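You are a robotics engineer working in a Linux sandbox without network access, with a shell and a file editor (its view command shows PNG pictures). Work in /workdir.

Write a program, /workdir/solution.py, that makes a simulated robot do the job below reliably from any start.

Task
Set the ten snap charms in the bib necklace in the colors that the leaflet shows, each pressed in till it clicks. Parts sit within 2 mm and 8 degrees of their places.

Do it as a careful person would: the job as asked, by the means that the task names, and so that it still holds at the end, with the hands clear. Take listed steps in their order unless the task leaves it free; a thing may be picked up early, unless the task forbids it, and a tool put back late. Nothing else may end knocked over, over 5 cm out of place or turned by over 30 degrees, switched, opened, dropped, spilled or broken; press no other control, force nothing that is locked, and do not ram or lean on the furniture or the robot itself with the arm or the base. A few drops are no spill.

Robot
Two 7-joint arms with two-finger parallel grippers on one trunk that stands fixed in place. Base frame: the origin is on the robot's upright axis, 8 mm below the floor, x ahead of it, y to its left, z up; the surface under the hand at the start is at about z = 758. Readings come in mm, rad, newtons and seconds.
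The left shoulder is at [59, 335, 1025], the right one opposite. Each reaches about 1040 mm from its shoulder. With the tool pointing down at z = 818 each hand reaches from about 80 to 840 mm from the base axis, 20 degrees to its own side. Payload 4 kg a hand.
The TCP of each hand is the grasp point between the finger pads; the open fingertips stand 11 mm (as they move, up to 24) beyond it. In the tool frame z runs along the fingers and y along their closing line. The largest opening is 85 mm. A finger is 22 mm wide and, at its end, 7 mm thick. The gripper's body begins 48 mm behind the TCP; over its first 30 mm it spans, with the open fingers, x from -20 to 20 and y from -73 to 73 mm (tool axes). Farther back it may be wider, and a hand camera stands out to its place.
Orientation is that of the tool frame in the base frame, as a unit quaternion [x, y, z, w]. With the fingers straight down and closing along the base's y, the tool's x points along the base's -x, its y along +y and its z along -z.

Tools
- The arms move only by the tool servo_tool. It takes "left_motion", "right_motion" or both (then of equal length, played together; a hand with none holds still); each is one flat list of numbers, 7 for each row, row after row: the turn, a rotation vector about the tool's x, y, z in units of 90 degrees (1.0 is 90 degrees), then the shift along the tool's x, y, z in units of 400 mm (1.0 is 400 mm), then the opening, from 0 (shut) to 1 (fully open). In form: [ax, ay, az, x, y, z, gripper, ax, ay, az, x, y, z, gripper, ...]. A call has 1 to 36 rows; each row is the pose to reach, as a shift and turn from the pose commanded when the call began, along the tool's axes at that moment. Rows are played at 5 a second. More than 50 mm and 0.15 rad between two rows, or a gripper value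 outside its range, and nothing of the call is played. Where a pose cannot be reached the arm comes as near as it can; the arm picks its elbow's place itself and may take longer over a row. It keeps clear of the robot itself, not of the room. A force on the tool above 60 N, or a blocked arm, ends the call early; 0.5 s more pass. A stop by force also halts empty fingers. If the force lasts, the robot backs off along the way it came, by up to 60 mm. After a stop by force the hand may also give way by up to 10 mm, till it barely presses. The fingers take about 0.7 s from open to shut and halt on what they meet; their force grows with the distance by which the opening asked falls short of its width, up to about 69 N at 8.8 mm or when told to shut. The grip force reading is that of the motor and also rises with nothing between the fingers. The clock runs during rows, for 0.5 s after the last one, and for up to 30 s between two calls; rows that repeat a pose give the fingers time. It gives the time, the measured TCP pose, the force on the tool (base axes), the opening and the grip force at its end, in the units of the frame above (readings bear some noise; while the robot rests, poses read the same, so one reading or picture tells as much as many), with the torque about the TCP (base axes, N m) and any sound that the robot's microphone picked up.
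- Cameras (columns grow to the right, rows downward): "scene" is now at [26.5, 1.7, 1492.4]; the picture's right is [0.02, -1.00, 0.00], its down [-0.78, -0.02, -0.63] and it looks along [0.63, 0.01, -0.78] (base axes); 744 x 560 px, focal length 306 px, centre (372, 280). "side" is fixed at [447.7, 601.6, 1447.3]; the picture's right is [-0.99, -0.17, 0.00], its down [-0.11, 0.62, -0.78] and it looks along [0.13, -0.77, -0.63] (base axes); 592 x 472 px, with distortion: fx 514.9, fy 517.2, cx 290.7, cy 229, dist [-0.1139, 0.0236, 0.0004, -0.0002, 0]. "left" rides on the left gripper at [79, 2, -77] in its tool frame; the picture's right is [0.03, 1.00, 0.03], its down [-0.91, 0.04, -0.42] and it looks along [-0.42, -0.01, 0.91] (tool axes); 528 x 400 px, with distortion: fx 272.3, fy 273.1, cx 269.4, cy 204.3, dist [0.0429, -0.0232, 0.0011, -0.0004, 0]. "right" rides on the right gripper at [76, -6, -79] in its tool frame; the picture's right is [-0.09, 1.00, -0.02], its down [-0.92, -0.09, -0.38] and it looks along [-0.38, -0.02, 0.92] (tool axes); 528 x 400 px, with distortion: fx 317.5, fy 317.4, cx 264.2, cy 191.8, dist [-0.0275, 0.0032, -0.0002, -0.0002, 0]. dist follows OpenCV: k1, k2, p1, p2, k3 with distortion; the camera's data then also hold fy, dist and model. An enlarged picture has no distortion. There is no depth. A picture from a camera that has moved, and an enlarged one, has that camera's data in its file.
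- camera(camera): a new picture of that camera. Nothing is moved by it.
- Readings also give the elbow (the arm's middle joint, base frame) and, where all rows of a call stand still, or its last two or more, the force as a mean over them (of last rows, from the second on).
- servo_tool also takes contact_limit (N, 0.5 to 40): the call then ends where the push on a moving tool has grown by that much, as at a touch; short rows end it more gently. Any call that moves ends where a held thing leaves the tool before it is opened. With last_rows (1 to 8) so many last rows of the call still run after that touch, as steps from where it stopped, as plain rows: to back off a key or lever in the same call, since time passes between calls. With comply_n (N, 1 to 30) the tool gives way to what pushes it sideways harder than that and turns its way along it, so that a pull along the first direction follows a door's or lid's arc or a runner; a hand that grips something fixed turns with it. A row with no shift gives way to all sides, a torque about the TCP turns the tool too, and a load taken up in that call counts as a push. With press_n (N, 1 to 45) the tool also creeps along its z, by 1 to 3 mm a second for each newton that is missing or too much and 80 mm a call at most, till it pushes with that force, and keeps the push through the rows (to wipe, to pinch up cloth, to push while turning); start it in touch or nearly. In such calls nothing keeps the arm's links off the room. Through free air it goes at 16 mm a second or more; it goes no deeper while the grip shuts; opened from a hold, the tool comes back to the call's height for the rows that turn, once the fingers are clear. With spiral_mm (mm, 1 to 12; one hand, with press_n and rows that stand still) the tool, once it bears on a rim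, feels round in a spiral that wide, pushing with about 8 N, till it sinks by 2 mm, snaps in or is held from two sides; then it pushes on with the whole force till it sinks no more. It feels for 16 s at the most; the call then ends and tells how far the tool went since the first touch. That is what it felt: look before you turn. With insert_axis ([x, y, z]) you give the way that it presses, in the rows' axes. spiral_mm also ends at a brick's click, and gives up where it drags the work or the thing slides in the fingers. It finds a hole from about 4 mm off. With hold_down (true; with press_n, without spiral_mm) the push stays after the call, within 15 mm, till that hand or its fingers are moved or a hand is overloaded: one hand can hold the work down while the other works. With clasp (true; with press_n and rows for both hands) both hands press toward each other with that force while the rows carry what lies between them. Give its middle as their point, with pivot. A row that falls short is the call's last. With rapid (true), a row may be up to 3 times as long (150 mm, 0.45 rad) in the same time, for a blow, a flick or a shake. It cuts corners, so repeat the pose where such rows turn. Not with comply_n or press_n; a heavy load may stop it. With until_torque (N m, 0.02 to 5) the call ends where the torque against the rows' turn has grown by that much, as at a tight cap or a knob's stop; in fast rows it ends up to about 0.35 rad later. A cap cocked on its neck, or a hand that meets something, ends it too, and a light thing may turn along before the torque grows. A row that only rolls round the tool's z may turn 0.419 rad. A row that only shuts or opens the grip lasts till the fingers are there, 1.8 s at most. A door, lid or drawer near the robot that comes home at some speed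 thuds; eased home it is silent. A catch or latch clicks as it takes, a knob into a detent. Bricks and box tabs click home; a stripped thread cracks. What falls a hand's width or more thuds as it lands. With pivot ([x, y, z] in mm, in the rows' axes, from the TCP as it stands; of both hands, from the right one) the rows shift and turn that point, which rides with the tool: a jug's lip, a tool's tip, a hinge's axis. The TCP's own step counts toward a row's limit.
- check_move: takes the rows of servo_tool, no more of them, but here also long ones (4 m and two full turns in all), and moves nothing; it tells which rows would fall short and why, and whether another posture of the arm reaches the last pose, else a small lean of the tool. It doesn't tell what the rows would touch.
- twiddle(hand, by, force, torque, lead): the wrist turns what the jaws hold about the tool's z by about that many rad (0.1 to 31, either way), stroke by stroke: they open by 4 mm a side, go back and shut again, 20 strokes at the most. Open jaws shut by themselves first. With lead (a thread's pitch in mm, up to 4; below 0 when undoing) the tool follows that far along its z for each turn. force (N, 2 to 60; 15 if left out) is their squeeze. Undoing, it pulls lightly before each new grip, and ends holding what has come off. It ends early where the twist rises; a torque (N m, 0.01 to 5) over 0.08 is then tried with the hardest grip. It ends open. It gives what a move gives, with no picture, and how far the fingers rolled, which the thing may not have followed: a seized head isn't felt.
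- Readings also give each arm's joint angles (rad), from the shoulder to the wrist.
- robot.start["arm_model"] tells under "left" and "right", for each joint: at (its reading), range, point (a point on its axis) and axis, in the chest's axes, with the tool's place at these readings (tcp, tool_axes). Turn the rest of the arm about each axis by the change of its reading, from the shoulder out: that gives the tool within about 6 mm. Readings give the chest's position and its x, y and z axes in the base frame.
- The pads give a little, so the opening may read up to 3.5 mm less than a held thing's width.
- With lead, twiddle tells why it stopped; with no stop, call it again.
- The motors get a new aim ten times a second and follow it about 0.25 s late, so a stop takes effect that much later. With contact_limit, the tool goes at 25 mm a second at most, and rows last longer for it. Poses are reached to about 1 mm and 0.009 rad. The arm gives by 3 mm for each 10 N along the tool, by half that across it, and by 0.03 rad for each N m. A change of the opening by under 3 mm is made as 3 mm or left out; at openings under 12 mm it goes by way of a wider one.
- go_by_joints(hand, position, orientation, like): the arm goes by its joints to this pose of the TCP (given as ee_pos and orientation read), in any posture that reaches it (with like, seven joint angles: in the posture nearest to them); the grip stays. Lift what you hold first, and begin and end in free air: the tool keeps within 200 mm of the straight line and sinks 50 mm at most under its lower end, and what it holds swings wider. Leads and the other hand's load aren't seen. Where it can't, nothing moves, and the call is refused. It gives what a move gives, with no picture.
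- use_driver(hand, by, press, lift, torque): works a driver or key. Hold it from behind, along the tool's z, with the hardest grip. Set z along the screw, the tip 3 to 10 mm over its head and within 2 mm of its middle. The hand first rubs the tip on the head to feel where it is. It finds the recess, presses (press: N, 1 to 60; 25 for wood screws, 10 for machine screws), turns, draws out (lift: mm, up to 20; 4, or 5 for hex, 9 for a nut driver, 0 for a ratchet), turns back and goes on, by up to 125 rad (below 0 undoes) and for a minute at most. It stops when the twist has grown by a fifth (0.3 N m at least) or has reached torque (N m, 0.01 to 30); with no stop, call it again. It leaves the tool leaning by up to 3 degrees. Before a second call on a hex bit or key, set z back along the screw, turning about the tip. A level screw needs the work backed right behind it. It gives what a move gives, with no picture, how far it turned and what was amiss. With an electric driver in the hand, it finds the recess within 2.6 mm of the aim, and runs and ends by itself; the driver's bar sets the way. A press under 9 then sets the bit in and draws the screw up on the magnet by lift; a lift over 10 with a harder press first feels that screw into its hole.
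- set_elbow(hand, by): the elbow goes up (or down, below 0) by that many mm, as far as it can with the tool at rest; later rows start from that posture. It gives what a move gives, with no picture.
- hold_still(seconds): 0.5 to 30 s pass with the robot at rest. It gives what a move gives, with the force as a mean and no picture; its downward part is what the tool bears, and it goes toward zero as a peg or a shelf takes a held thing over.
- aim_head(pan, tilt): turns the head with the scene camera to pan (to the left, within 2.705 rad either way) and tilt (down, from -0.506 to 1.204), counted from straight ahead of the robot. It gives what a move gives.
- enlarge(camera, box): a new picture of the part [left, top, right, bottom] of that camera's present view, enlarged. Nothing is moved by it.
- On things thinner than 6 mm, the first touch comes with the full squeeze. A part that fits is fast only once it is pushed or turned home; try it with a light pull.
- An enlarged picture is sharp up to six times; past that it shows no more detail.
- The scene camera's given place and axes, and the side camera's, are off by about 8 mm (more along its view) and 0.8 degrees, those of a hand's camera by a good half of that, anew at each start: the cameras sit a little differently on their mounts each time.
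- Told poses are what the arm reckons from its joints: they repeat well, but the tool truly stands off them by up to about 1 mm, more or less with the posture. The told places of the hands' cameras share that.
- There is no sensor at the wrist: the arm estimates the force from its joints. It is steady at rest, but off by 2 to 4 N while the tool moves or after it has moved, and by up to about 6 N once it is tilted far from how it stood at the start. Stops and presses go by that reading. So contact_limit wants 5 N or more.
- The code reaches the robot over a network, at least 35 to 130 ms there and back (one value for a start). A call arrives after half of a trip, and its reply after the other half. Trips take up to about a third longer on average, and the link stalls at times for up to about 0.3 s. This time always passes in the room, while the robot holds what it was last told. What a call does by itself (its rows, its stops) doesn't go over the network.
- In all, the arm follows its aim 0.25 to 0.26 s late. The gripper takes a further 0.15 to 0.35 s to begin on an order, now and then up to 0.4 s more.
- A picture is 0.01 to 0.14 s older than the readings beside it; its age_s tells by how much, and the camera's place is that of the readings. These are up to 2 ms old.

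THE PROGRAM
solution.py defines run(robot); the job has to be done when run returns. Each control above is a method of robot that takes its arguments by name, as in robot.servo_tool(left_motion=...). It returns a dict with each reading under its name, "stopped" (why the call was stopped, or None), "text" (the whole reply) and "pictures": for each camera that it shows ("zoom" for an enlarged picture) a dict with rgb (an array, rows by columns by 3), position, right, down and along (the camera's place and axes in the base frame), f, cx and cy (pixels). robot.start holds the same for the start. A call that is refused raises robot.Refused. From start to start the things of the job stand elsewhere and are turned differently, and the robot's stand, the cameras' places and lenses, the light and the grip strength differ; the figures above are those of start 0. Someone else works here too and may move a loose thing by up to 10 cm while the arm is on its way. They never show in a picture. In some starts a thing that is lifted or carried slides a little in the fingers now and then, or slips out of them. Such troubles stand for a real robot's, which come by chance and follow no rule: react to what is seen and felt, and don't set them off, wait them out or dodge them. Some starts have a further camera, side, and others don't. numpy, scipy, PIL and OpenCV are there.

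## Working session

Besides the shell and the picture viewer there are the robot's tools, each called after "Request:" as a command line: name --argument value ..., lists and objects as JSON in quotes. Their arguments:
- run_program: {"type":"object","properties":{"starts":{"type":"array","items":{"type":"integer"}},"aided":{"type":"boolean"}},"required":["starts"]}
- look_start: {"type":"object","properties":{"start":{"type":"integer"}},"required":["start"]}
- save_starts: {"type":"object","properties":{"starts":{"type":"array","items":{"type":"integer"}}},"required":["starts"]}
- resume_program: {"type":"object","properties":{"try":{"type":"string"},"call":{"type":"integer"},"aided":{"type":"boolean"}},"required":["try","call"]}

Start 0 reads:
time: 0.0
left_ee_pos: [407.6, 212.7, 1106.7]
left_orientation: [0.0, 1.0, 0.0, 0.0]
left_ft_force: [0.1, -0.1, 0.0]
left_ft_torque: [-0.01, 0.02, 0.01]
left_grip_width: 85.1
left_finger_force: 0.0
left_joint angles: [-0.25, 0.182, -0.696, 1.508, 0.117, 1.494, 2.693]
left_elbow: [128.1, 354.0, 1439.0]
right_ee_pos: [516.3, -169.8, 1010.8]
right_orientation: [0.001, 1.0, 0.0, -0.001]
right_ft_force: [-0.2, 0.0, 0.0]
right_ft_torque: [0.02, 0.0, 0.0]
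right_grip_width: 85.1
right_finger_force: 0.0
right_joint angles: [-0.075, 0.536, -0.686, 1.379, 0.337, 1.346, 2.522]
right_elbow: [270.2, -353.1, 1388.9]
chest position: [-0.0, -0.1, 1024.8]
chest axes: [[1.0, 0.0001, 0.0], [-0.0001, 1.0, 0.0], [0.0, 0.0, 1.0]]
head pan, tilt: [0.021, 0.892]
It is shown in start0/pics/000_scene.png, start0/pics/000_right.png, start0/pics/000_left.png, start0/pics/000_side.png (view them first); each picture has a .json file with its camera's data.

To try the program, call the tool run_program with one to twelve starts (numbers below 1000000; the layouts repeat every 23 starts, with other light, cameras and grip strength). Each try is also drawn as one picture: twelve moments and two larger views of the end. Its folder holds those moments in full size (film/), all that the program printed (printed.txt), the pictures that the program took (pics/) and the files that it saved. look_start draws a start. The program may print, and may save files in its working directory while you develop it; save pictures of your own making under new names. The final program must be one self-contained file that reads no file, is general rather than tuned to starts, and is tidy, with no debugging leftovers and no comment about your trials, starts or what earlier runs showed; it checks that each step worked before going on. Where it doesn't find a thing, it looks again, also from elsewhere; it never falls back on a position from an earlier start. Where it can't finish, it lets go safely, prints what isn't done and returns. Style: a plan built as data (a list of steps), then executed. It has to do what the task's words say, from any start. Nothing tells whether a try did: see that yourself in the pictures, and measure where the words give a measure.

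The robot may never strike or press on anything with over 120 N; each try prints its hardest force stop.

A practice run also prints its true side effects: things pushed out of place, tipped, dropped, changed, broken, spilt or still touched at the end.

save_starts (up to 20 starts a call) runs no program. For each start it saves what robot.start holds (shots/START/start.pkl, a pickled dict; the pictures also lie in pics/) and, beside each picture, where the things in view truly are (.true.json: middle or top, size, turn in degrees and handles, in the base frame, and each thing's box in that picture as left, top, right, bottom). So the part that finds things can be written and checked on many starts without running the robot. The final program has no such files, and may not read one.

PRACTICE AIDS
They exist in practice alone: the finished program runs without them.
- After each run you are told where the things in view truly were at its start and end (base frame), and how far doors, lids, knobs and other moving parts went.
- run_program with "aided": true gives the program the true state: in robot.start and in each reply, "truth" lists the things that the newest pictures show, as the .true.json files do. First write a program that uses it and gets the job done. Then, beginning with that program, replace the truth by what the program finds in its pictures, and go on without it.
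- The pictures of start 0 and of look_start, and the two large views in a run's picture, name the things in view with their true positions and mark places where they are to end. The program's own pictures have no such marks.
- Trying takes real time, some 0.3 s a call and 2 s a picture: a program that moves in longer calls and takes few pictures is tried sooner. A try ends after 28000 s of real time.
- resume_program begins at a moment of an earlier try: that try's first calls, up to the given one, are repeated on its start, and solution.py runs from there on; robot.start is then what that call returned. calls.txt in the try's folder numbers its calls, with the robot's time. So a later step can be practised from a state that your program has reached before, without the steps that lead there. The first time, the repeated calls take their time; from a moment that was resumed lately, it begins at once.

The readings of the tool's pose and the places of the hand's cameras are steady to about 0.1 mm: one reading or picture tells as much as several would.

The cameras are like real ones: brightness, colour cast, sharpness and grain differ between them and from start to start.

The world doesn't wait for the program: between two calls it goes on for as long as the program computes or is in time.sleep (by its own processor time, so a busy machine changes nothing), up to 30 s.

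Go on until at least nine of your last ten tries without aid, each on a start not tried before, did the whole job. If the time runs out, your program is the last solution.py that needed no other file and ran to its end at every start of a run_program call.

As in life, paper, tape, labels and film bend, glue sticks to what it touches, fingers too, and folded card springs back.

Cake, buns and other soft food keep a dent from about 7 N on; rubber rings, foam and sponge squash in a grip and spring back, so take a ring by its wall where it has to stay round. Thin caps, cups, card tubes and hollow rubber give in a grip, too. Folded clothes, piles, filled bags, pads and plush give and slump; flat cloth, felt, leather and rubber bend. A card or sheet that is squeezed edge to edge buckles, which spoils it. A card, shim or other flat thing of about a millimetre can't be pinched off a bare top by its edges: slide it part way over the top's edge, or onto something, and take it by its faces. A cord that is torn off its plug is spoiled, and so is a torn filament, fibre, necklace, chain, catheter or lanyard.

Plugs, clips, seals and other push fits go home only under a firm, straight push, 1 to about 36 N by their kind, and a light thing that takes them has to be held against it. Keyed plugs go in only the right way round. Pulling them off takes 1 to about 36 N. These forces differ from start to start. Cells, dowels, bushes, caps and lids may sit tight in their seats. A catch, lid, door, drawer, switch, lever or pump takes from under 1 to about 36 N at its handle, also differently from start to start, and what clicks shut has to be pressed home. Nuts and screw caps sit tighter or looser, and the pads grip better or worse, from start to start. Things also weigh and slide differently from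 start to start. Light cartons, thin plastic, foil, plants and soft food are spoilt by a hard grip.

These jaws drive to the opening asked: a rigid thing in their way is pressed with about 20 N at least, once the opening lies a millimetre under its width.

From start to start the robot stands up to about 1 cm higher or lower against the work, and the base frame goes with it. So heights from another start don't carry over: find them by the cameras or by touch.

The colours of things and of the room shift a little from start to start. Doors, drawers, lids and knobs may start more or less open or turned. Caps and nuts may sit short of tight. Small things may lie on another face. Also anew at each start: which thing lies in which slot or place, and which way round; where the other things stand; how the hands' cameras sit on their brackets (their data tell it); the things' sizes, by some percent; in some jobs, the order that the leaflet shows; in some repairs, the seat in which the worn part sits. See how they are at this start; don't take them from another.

```bash
cd /workdir && ls -laR . | head -50 && for f in start0/pics/*.json; do echo $f; cat $f; echo; done; nproc; free -g; python3 -c "import cv2, scipy, numpy; print(cv2.__version__, scipy.__version__, numpy.__version__)"; pip list 2>/dev/null
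```

```text
.:
total 16
drwxr-xr-x  4 agent agent 4096 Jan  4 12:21 .
drwxr-xr-x 22 root  root  4096 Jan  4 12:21 ..
drwxr-xr-x  2 agent agent 4096 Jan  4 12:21 pics
drwxr-xr-x  3 agent agent 4096 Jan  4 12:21 start0

./pics:
total 8
drwxr-xr-x 2 agent agent 4096 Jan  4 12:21 .
drwxr-xr-x 4 agent agent 4096 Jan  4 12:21 ..

./start0:
total 12
drwxr-xr-x 3 agent agent 4096 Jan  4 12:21 .
drwxr-xr-x 4 agent agent 4096 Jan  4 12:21 ..
drwxr-xr-x 2 agent agent 4096 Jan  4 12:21 pics

./start0/pics:
total 1604
drwxr-xr-x 2 agent agent   4096 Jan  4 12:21 .
drwxr-xr-x 3 agent agent   4096 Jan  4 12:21 ..
-rw-r--r-- 1 agent agent    276 Jan  1  1970 000_left.json
-rw-r--r-- 1 agent agent 310857 Jan  1  1970 000_left.png
-rw-r--r-- 1 agent agent    277 Jan  1  1970 000_right.json
-rw-r--r-- 1 agent agent 272252 Jan  1  1970 000_right.png
-rw-r--r-- 1 agent agent    192 Jan  1  1970 000_scene.json
-rw-r--r-- 1 agent agent 620319 Jan  1  1970 000_scene.png
-rw-r--r-- 1 agent agent    274 Jan  1  1970 000_side.json
-rw-r--r-- 1 agent agent 407230 Jan  1  1970 000_side.png
start0/pics/000_left.json
{"position": [328.9, 215.7, 1183.1], "right": [-0.0258, 0.9993, -0.0263], "down": [0.9085, 0.0344, 0.4164], "along": [0.417, -0.0131, -0.9088], "f": 272.3, "cx": 269.4, "cy": 204.3, "fy": 273.1, "dist": [0.0429, -0.0232, 0.0011, -0.0004, 0], "model": "radial", "age_s": 0.117}
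start0/pics/000_right.json
{"position": [441.2, -175.7, 1089.9], "right": [0.0961, 0.9952, 0.017], "down": [0.9186, -0.0953, 0.3835], "along": [0.3833, -0.0212, -0.9234], "f": 317.5, "cx": 264.2, "cy": 191.8, "fy": 317.4, "dist": [-0.0275, 0.0032, -0.0002, -0.0002, 0], "model": "radial", "age_s": 0.112}
start0/pics/000_scene.json
{"position": [26.5, 1.7, 1492.4], "right": [0.0207, -0.9998, 0.0], "down": [-0.7777, -0.0161, -0.6285], "along": [0.6283, 0.013, -0.7778], "f": 305.8, "cx": 372.0, "cy": 280.0, "age_s": 0.109}
start0/pics/000_side.json
{"position": [447.7, 601.6, 1447.3], "right": [-0.9854, -0.1704, 0.0], "down": [-0.107, 0.6191, -0.778], "along": [0.1325, -0.7666, -0.6283], "f": 514.9, "cx": 290.7, "cy": 229.0, "fy": 517.2, "dist": [-0.1139, 0.0236, 0.0004, -0.0002, 0], "model": "radial", "age_s": 0.123}
2
               total        used        free      shared  buff/cache   available
Mem:               3           0           3           0           0           3
Swap:              0           0           0
4.12.0 1.16.1 2.3.5
```

View /workdir/start0/pics/000_scene.png

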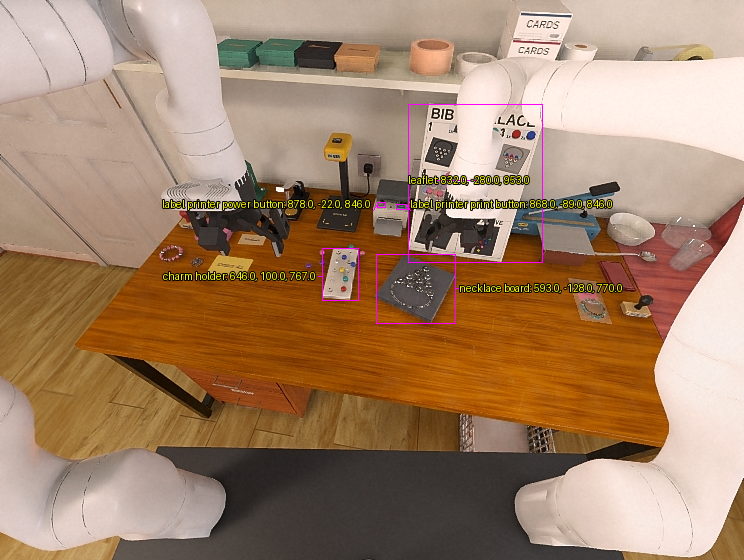

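View /workdir/start0/pics/000_right.png

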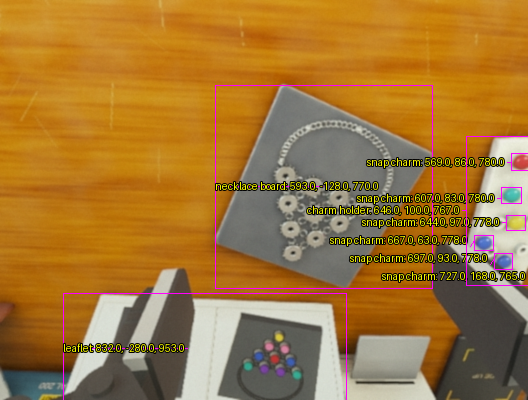

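View /workdir/start0/pics/000_left.png

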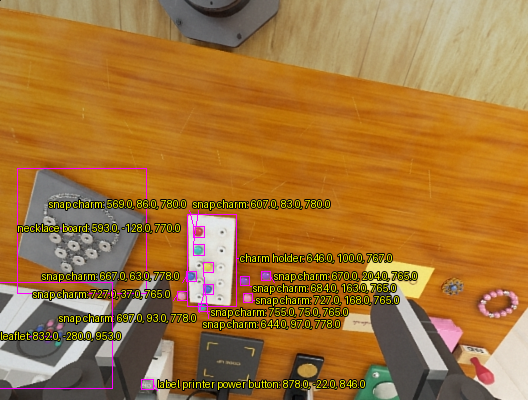

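View /workdir/start0/pics/000_side.png

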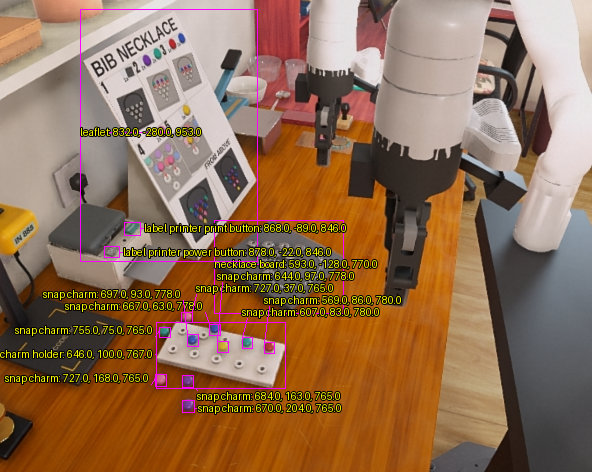

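Request:
save_starts --starts '[0,1,2,3,4,5,6,7,8,9,10,11,12,13,14,15,16,17,18,19]'

```text
shots/0: start.pkl, pics/000_scene.true.json, pics/000_right.true.json, pics/000_left.true.json, pics/000_side.true.json
shots/1: start.pkl, pics/000_scene.true.json, pics/000_right.true.json, pics/000_left.true.json, pics/000_side.true.json
shots/2: start.pkl, pics/000_scene.true.json, pics/000_right.true.json, pics/000_left.true.json, pics/000_side.true.json
shots/3: start.pkl, pics/000_scene.true.json, pics/000_right.true.json, pics/000_left.true.json, pics/000_side.true.json
shots/4: start.pkl, pics/000_scene.true.json, pics/000_right.true.json, pics/000_left.true.json, pics/000_side.true.json
shots/5: start.pkl, pics/000_scene.true.json, pics/000_right.true.json, pics/000_left.true.json, pics/000_side.true.json
shots/6: start.pkl, pics/000_scene.true.json, pics/000_right.true.json, pics/000_left.true.json, pics/000_side.true.json
shots/7: start.pkl, pics/000_scene.true.json, pics/000_right.true.json, pics/000_left.true.json, pics/000_side.true.json
shots/8: start.pkl, pics/000_scene.true.json, pics/000_right.true.json, pics/000_left.true.json, pics/000_side.true.json
shots/9: start.pkl, pics/000_scene.true.json, pics/000_right.true.json, pics/000_left.true.json, pics/000_side.true.json
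shots/10: start.pkl, pics/000_scene.true.json, pics/000_right.true.json, pics/000_left.true.json, pics/000_side.true.json
shots/11: start.pkl, pics/000_scene.true.json, pics/000_right.true.json, pics/000_left.true.json, pics/000_side.true.json
shots/12: start.pkl, pics/000_scene.true.json, pics/000_right.true.json, pics/000_left.true.json, pics/000_side.true.json
shots/13: start.pkl, pics/000_scene.true.json, pics/000_right.true.json, pics/000_left.true.json, pics/000_side.true.json
shots/14: start.pkl, pics/000_scene.true.json, pics/000_right.true.json, pics/000_left.true.json, pics/000_side.true.json
shots/15: start.pkl, pics/000_scene.true.json, pics/000_right.true.json, pics/000_left.true.json, pics/000_side.true.json
shots/16: start.pkl, pics/000_scene.true.json, pics/000_right.true.json, pics/000_left.true.json, pics/000_side.true.json
shots/17: start.pkl, pics/000_scene.true.json, pics/000_right.true.json, pics/000_left.true.json, pics/000_side.true.json
shots/18: start.pkl, pics/000_scene.true.json, pics/000_right.true.json, pics/000_left.true.json, pics/000_side.true.json
shots/19: start.pkl, pics/000_scene.true.json, pics/000_right.true.json, pics/000_left.true.json, pics/000_side.true.json
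```

Request:
save_starts --starts '[20,21,22]'

```text
shots/20: start.pkl, pics/000_scene.true.json, pics/000_right.true.json, pics/000_left.true.json, pics/000_side.true.json
shots/21: start.pkl, pics/000_scene.true.json, pics/000_right.true.json, pics/000_left.true.json, pics/000_side.true.json
shots/22: start.pkl, pics/000_scene.true.json, pics/000_right.true.json, pics/000_left.true.json, pics/000_side.true.json
```

```bash
cd /workdir && ls -R shots/0; cat shots/0/pics/000_left.true.json; echo; cat shots/0/pics/000_scene.true.json; python3 -c "
import pickle
s=pickle.load(open('shots/0/start.pkl','rb'))
for k,v in s.items():
    if k=='pictures':
        for c,p in v.items(): print(c,{a:(b.shape if a=='rgb' else b) for a,b in p.items()})
    else: print(repr(k),repr(v))
"
```

```text
shots/0:
pics
start.pkl

shots/0/pics:
000_left.json
000_left.png
000_left.true.json
000_right.json
000_right.png
000_right.true.json
000_scene.json
000_scene.png
000_scene.true.json
000_side.json
000_side.png
000_side.true.json
{"time_s": 0.0, "things": [{"name": "necklace board", "centre": [593.0, -128.0, 770.0], "size": [174.0, 189.0, 25.0], "yaw": 61.0, "tilt": 0, "foot_top_z": [758.0, 783.0], "box": [17, 168, 146, 293]}, {"name": "snap charm", "centre": [607.0, 83.0, 780.0], "size": [17.0, 17.0, 14.0], "yaw": -94.0, "tilt": 0, "foot_top_z": [773.0, 787.0], "box": [193, 244, 204, 255]}, {"name": "snap charm", "centre": [684.0, 163.0, 765.0], "size": [17.0, 17.0, 14.0], "yaw": -30.0, "tilt": 0, "foot_top_z": [758.0, 773.0], "box": [240, 276, 249, 285]}, {"name": "snap charm", "centre": [670.0, 204.0, 765.0], "size": [17.0, 17.0, 14.0], "yaw": 166.0, "tilt": 0, "foot_top_z": [758.0, 773.0], "box": [261, 271, 270, 280]}, {"name": "snap charm", "centre": [755.0, 75.0, 765.0], "size":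 [17.0, 17.0, 14.0], "yaw": -29.0, "tilt": 0, "foot_top_z": [758.0, 773.0], "box": [198, 303, 207, 311]}, {"name": "snap charm", "centre": [667.0, 63.0, 778.0], "size": [17.0, 17.0, 14.0], "yaw": 138.0, "tilt": 0, "foot_top_z": [771.0, 785.0], "box": [186, 271, 196, 281]}, {"name": "snap charm", "centre": [569.0, 86.0, 780.0], "size": [17.0, 17.0, 14.0], "yaw": -94.0, "tilt": 0, "foot_top_z": [773.0, 787.0], "box": [193, 226, 204, 237]}, {"name": "snap charm", "centre": [697.0, 93.0, 778.0], "size": [17.0, 17.0, 14.0], "yaw": -9.0, "tilt": 0, "foot_top_z": [771.0, 785.0], "box": [203, 284, 213, 294]}, {"name": "snap charm", "centre": [727.0, 168.0, 765.0], "size": [17.0, 17.0, 14.0], "yaw": -172.0, "tilt": 0, "foot_top_z": [758.0, 773.0], "box": [243, 293, 252, 302]}, {"name": "snap charm", "centre": [727.0, 37.0, 765.0], "size": [17.0, 17.0, 14.0], "yaw": 38.0, "tilt": 0, "foot_top_z": [758.0, 773.0], "box": [177, 291, 187, 300]}, {"name": "snap charm", "centre": [644.0, 97.0, 778.0], "size": [17.0, 17.0, 14.0], "yaw": 14.0, "tilt": 0, "foot_top_z": [771.0, 785.0], "box": [203, 262, 213, 272]}, {"name": "leaflet", "centre": [832.0, -280.0, 953.0], "size": [300.0, 214.0, 389.0], "yaw": -100.0, "tilt": 0, "foot_top_z": [758.0, 1147.0], "box": [-3, 282, 112, 388]}, {"name": "charm holder", "centre": [646.0, 100.0, 767.0], "size": [82.0, 196.0, 18.0], "yaw": -94.0, "tilt": 0, "foot_top_z": [758.0, 776.0], "box": [187, 214, 236, 306]}, {"name": "label printer print button", "centre": [868.0, -89.0, 846.0], "handles": [[868.0, -89.0, 848.0]], "moves": "slides", "axis": [0.0, 0.0, -1.0], "now": -0.0, "shut_open": [0.0, 2.0]}, {"name": "label printer power button", "centre": [878.0, -22.0, 846.0], "handles": [[878.0, -22.0, 848.0]], "moves": "slides", "axis": [0.0, 0.0, -1.0],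 "now": -0.0, "shut_open": [0.0, 2.0], "box": [141, 379, 153, 389]}]}
{"time_s": 0.0, "things": [{"name": "necklace board", "centre": [593.0, -128.0, 770.0], "size": [174.0, 189.0, 25.0], "yaw": 61.0, "tilt": 0, "foot_top_z": [758.0, 783.0], "box": [376, 254, 455, 323]}, {"name": "snap charm", "centre": [607.0, 83.0, 780.0], "size": [17.0, 17.0, 14.0], "yaw": -94.0, "tilt": 0, "foot_top_z": [773.0, 787.0]}, {"name": "snap charm", "centre": [684.0, 163.0, 765.0], "size": [17.0, 17.0, 14.0], "yaw": -30.0, "tilt": 0, "foot_top_z": [758.0, 773.0]}, {"name": "snap charm", "centre": [670.0, 204.0, 765.0], "size": [17.0, 17.0, 14.0], "yaw": 166.0, "tilt": 0, "foot_top_z": [758.0, 773.0]}, {"name": "snap charm", "centre": [755.0, 75.0, 765.0], "size": [17.0, 17.0, 14.0], "yaw": -29.0, "tilt": 0, "foot_top_z": [758.0, 773.0]}, {"name": "snap charm", "centre": [667.0, 63.0, 778.0], "size": [17.0, 17.0, 14.0], "yaw": 138.0, "tilt": 0, "foot_top_z": [771.0, 785.0]}, {"name": "snap charm", "centre": [569.0, 86.0, 780.0], "size": [17.0, 17.0, 14.0], "yaw": -94.0, "tilt": 0, "foot_top_z": [773.0, 787.0]}, {"name": "snap charm", "centre": [697.0, 93.0, 778.0], "size": [17.0, 17.0, 14.0], "yaw": -9.0, "tilt": 0, "foot_top_z": [771.0, 785.0]}, {"name": "snap charm", "centre": [727.0, 168.0, 765.0], "size": [17.0, 17.0, 14.0], "yaw": -172.0, "tilt": 0, "foot_top_z": [758.0, 773.0]}, {"name": "snap charm", "centre": [727.0, 37.0, 765.0], "size": [17.0, 17.0, 14.0], "yaw": 38.0, "tilt": 0, "foot_top_z": [758.0, 773.0]}, {"name": "snap charm", "centre": [644.0, 97.0, 778.0], "size": [17.0, 17.0, 14.0], "yaw": 14.0, "tilt": 0, "foot_top_z": [771.0, 785.0]}, {"name": "leaflet", "centre": [832.0, -280.0, 953.0], "size": [300.0, 214.0, 389.0], "yaw": -100.0, "tilt": 0, "foot_top_z": [758.0, 1147.0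], "box": [408, 104, 542, 262]}, {"name": "charm holder", "centre": [646.0, 100.0, 767.0], "size": [82.0, 196.0, 18.0], "yaw": -94.0, "tilt": 0, "foot_top_z": [758.0, 776.0], "box": [322, 248, 358, 300]}, {"name": "label printer print button", "centre": [868.0, -89.0, 846.0], "handles": [[868.0, -89.0, 848.0]], "moves": "slides", "axis": [0.0, 0.0, -1.0], "now": -0.0, "shut_open": [0.0, 2.0], "box": [396, 204, 406, 209]}, {"name": "label printer power button", "centre": [878.0, -22.0, 846.0], "handles": [[878.0, -22.0, 848.0]], "moves": "slides", "axis": [0.0, 0.0, -1.0], "now": -0.0, "shut_open": [0.0, 2.0], "box": [377, 202, 385, 207]}]}'stopped' None
'text' 'time: 0.0\nleft_ee_pos: [407.6, 212.7, 1106.7]\nleft_orientation: [0.0, 1.0, 0.0, 0.0]\nleft_ft_force: [0.1, -0.1, 0.0]\nleft_ft_torque: [-0.01, 0.02, 0.01]\nleft_grip_width: 85.1\nleft_finger_force: 0.0\nleft_joint angles: [-0.25, 0.182, -0.696, 1.508, 0.117, 1.494, 2.693]\nleft_elbow: [128.1, 354.0, 1439.0]\nright_ee_pos: [516.3, -169.8, 1010.8]\nright_orientation: [0.001, 1.0, 0.0, -0.001]\nright_ft_force: [-0.2, 0.0, 0.0]\nright_ft_torque: [0.02, 0.0, 0.0]\nright_grip_width: 85.1\nright_finger_force: 0.0\nright_joint angles: [-0.075, 0.536, -0.686, 1.379, 0.337, 1.346, 2.522]\nright_elbow: [270.2, -353.1, 1388.9]\nchest position: [-0.0, -0.1, 1024.8]\nchest axes: [[1.0, 0.0001, 0.0], [-0.0001, 1.0, 0.0], [0.0, 0.0, 1.0]]\nhead pan, tilt: [0.021, 0.892]'
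'time' 0.0
'left_ee_pos' [407.6, 212.7, 1106.7]
'left_orientation' [0.0, 1.0, 0.0, 0.0]
'left_ft_force' [0.1, -0.1, 0.0]
'left_ft_torque' [-0.01, 0.02, 0.01]
'left_grip_width' 85.1
'left_finger_force' 0.0
'left_joint angles' [-0.25, 0.182, -0.696, 1.508, 0.117, 1.494, 2.693]
'left_elbow' [128.1, 354.0, 1439.0]
'right_ee_pos' [516.3, -169.8, 1010.8]
'right_orientation' [0.001, 1.0, 0.0, -0.001]
'right_ft_force' [-0.2, 0.0, 0.0]
'right_ft_torque' [0.02, 0.0, 0.0]
'right_grip_width' 85.1
'right_finger_force' 0.0
'right_joint angles' [-0.075, 0.536, -0.686, 1.379, 0.337, 1.346, 2.522]
'right_elbow' [270.2, -353.1, 1388.9]
'chest position' [-0.0, -0.1, 1024.8]
'chest axes' [[1.0, 0.0001, 0.0], [-0.0001, 1.0, 0.0], [0.0, 0.0, 1.0]]
'head pan, tilt' [0.021, 0.892]
scene {'position': array([  26.5,    1.7, 1492.4]), 'right': array([ 0.0207, -0.9998,  0.    ]), 'down': array([-0.7777, -0.0161, -0.6285]), 'along': array([ 0.6283,  0.013 , -0.7778]), 'f': 305.8, 'cx': 372.0, 'cy': 280.0, 'age_s': 0.109, 'rgb': (560, 744, 3)}
right {'position': array([ 441.2, -175.7, 1089.9]), 'right': array([0.0961, 0.9952, 0.017 ]), 'down': array([ 0.9186, -0.0953,  0.3835]), 'along': array([ 0.3833, -0.0212, -0.9234]), 'f': 317.5, 'cx': 264.2, 'cy': 191.8, 'fy': 317.4, 'dist': array([-0.0275,  0.0032, -0.0002, -0.0002,  0.    ]), 'model': 'radial', 'age_s': 0.112, 'rgb': (400, 528, 3)}
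left {'position': array([ 328.9,  215.7, 1183.1]), 'right': array([-0.0258,  0.9993, -0.0263]), 'down': array([0.9085, 0.0344, 0.4164]), 'along': array([ 0.417 , -0.0131, -0.9088]), 'f': 272.3, 'cx': 269.4, 'cy': 204.3, 'fy': 273.1, 'dist': array([ 0.0429, -0.0232,  0.0011, -0.0004,  0.    ]), 'model': 'radial', 'age_s': 0.117, 'rgb': (400, 528, 3)}
side {'position': array([ 447.7,  601.6, 1447.3]), 'right': array([-0.9854, -0.1704,  0.    ]), 'down': array([-0.107 ,  0.6191, -0.778 ]), 'along': array([ 0.1325, -0.7666, -0.6283]), 'f': 514.9, 'cx': 290.7, 'cy': 229.0, 'fy': 517.2, 'dist': array([-0.1139,  0.0236,  0.0004, -0.0002,  0.    ]), 'model': 'radial', 'age_s': 0.123, 'rgb': (472, 592, 3)}
'arm_model' {'left': {'at': [-0.24888, 0.18117, -0.69621, 1.50796, 0.11659, 1.4947, 2.69357], 'range': [[-3.05433, 3.05433], [-2.19911, 2.19911], [-3.05433, 3.05433], [0.03491, 2.53073], [-3.05433, 3.05433], [-2.04204, 2.04204], [-3.05433, 3.05433]], 'point': [[60.0, 330.0, -128.4], [58.7, 335.2, 0.0], [93.9, 350.7, 206.9], [127.9, 354.3, 414.6], [312.5, 258.6, 399.5], [407.7, 212.7, 391.4], [407.6, 212.6, 223.9]], 'axis': [[0.0, 0.0, -1.0], [-0.2464, 0.9692, 0.0], [0.1747, 0.0444, 0.9836], [0.4223, 0.8991, -0.1156], [0.8987, -0.4319, -0.0762], [0.4332, 0.9013, 0.0004], [0.0, 0.0004, -1.0]], 'slides': [False, False, False, False, False, False, False], 'tcp': [407.6, 212.6, 81.9], 'tool_axes': [[-1.0, 0.0, 0.0], [0.0, 1.0, 0.0004], [0.0, 0.0004, -1.0]]}, 'right': {'at': [-0.07487, 0.53564, -0.68626, 1.37898, 0.33737, 1.34617, 2.52218], 'range': [[-3.05433, 3.05433], [-2.19911, 2.19911], [-3.05433, 3.05433], [0.03491, 2.53073], [-3.05433, 3.05433], [-2.04204, 2.04204], [-3.05433, 3.05433]], 'point': [[60.0, -330.0, -128.4], [59.6, -335.4, 0.0], [166.2, -349.8, 180.9], [270.2, -352.6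, 363.9], [432.7, -229.8, 319.3], [516.8, -169.9, 295.6], [516.5, -169.8, 128.2]], 'axis': [[0.0, 0.0, 1.0], [0.0748, 0.9972, 0.0], [-0.509, 0.0382, -0.8599], [-0.4855, 0.8122, 0.3234], [-0.7948, -0.5641, 0.2237], [-0.5787, 0.8156, 0.0008], [0.0013, 0.0, 1.0]], 'slides': [False, False, False, False, False, False, False], 'tcp': [516.3, -169.8, -13.9], 'tool_axes': [[-1.0, 0.0023, 0.0013], [0.0023, 1.0, 0.0], [-0.0013, 0.0, -1.0]]}}
```

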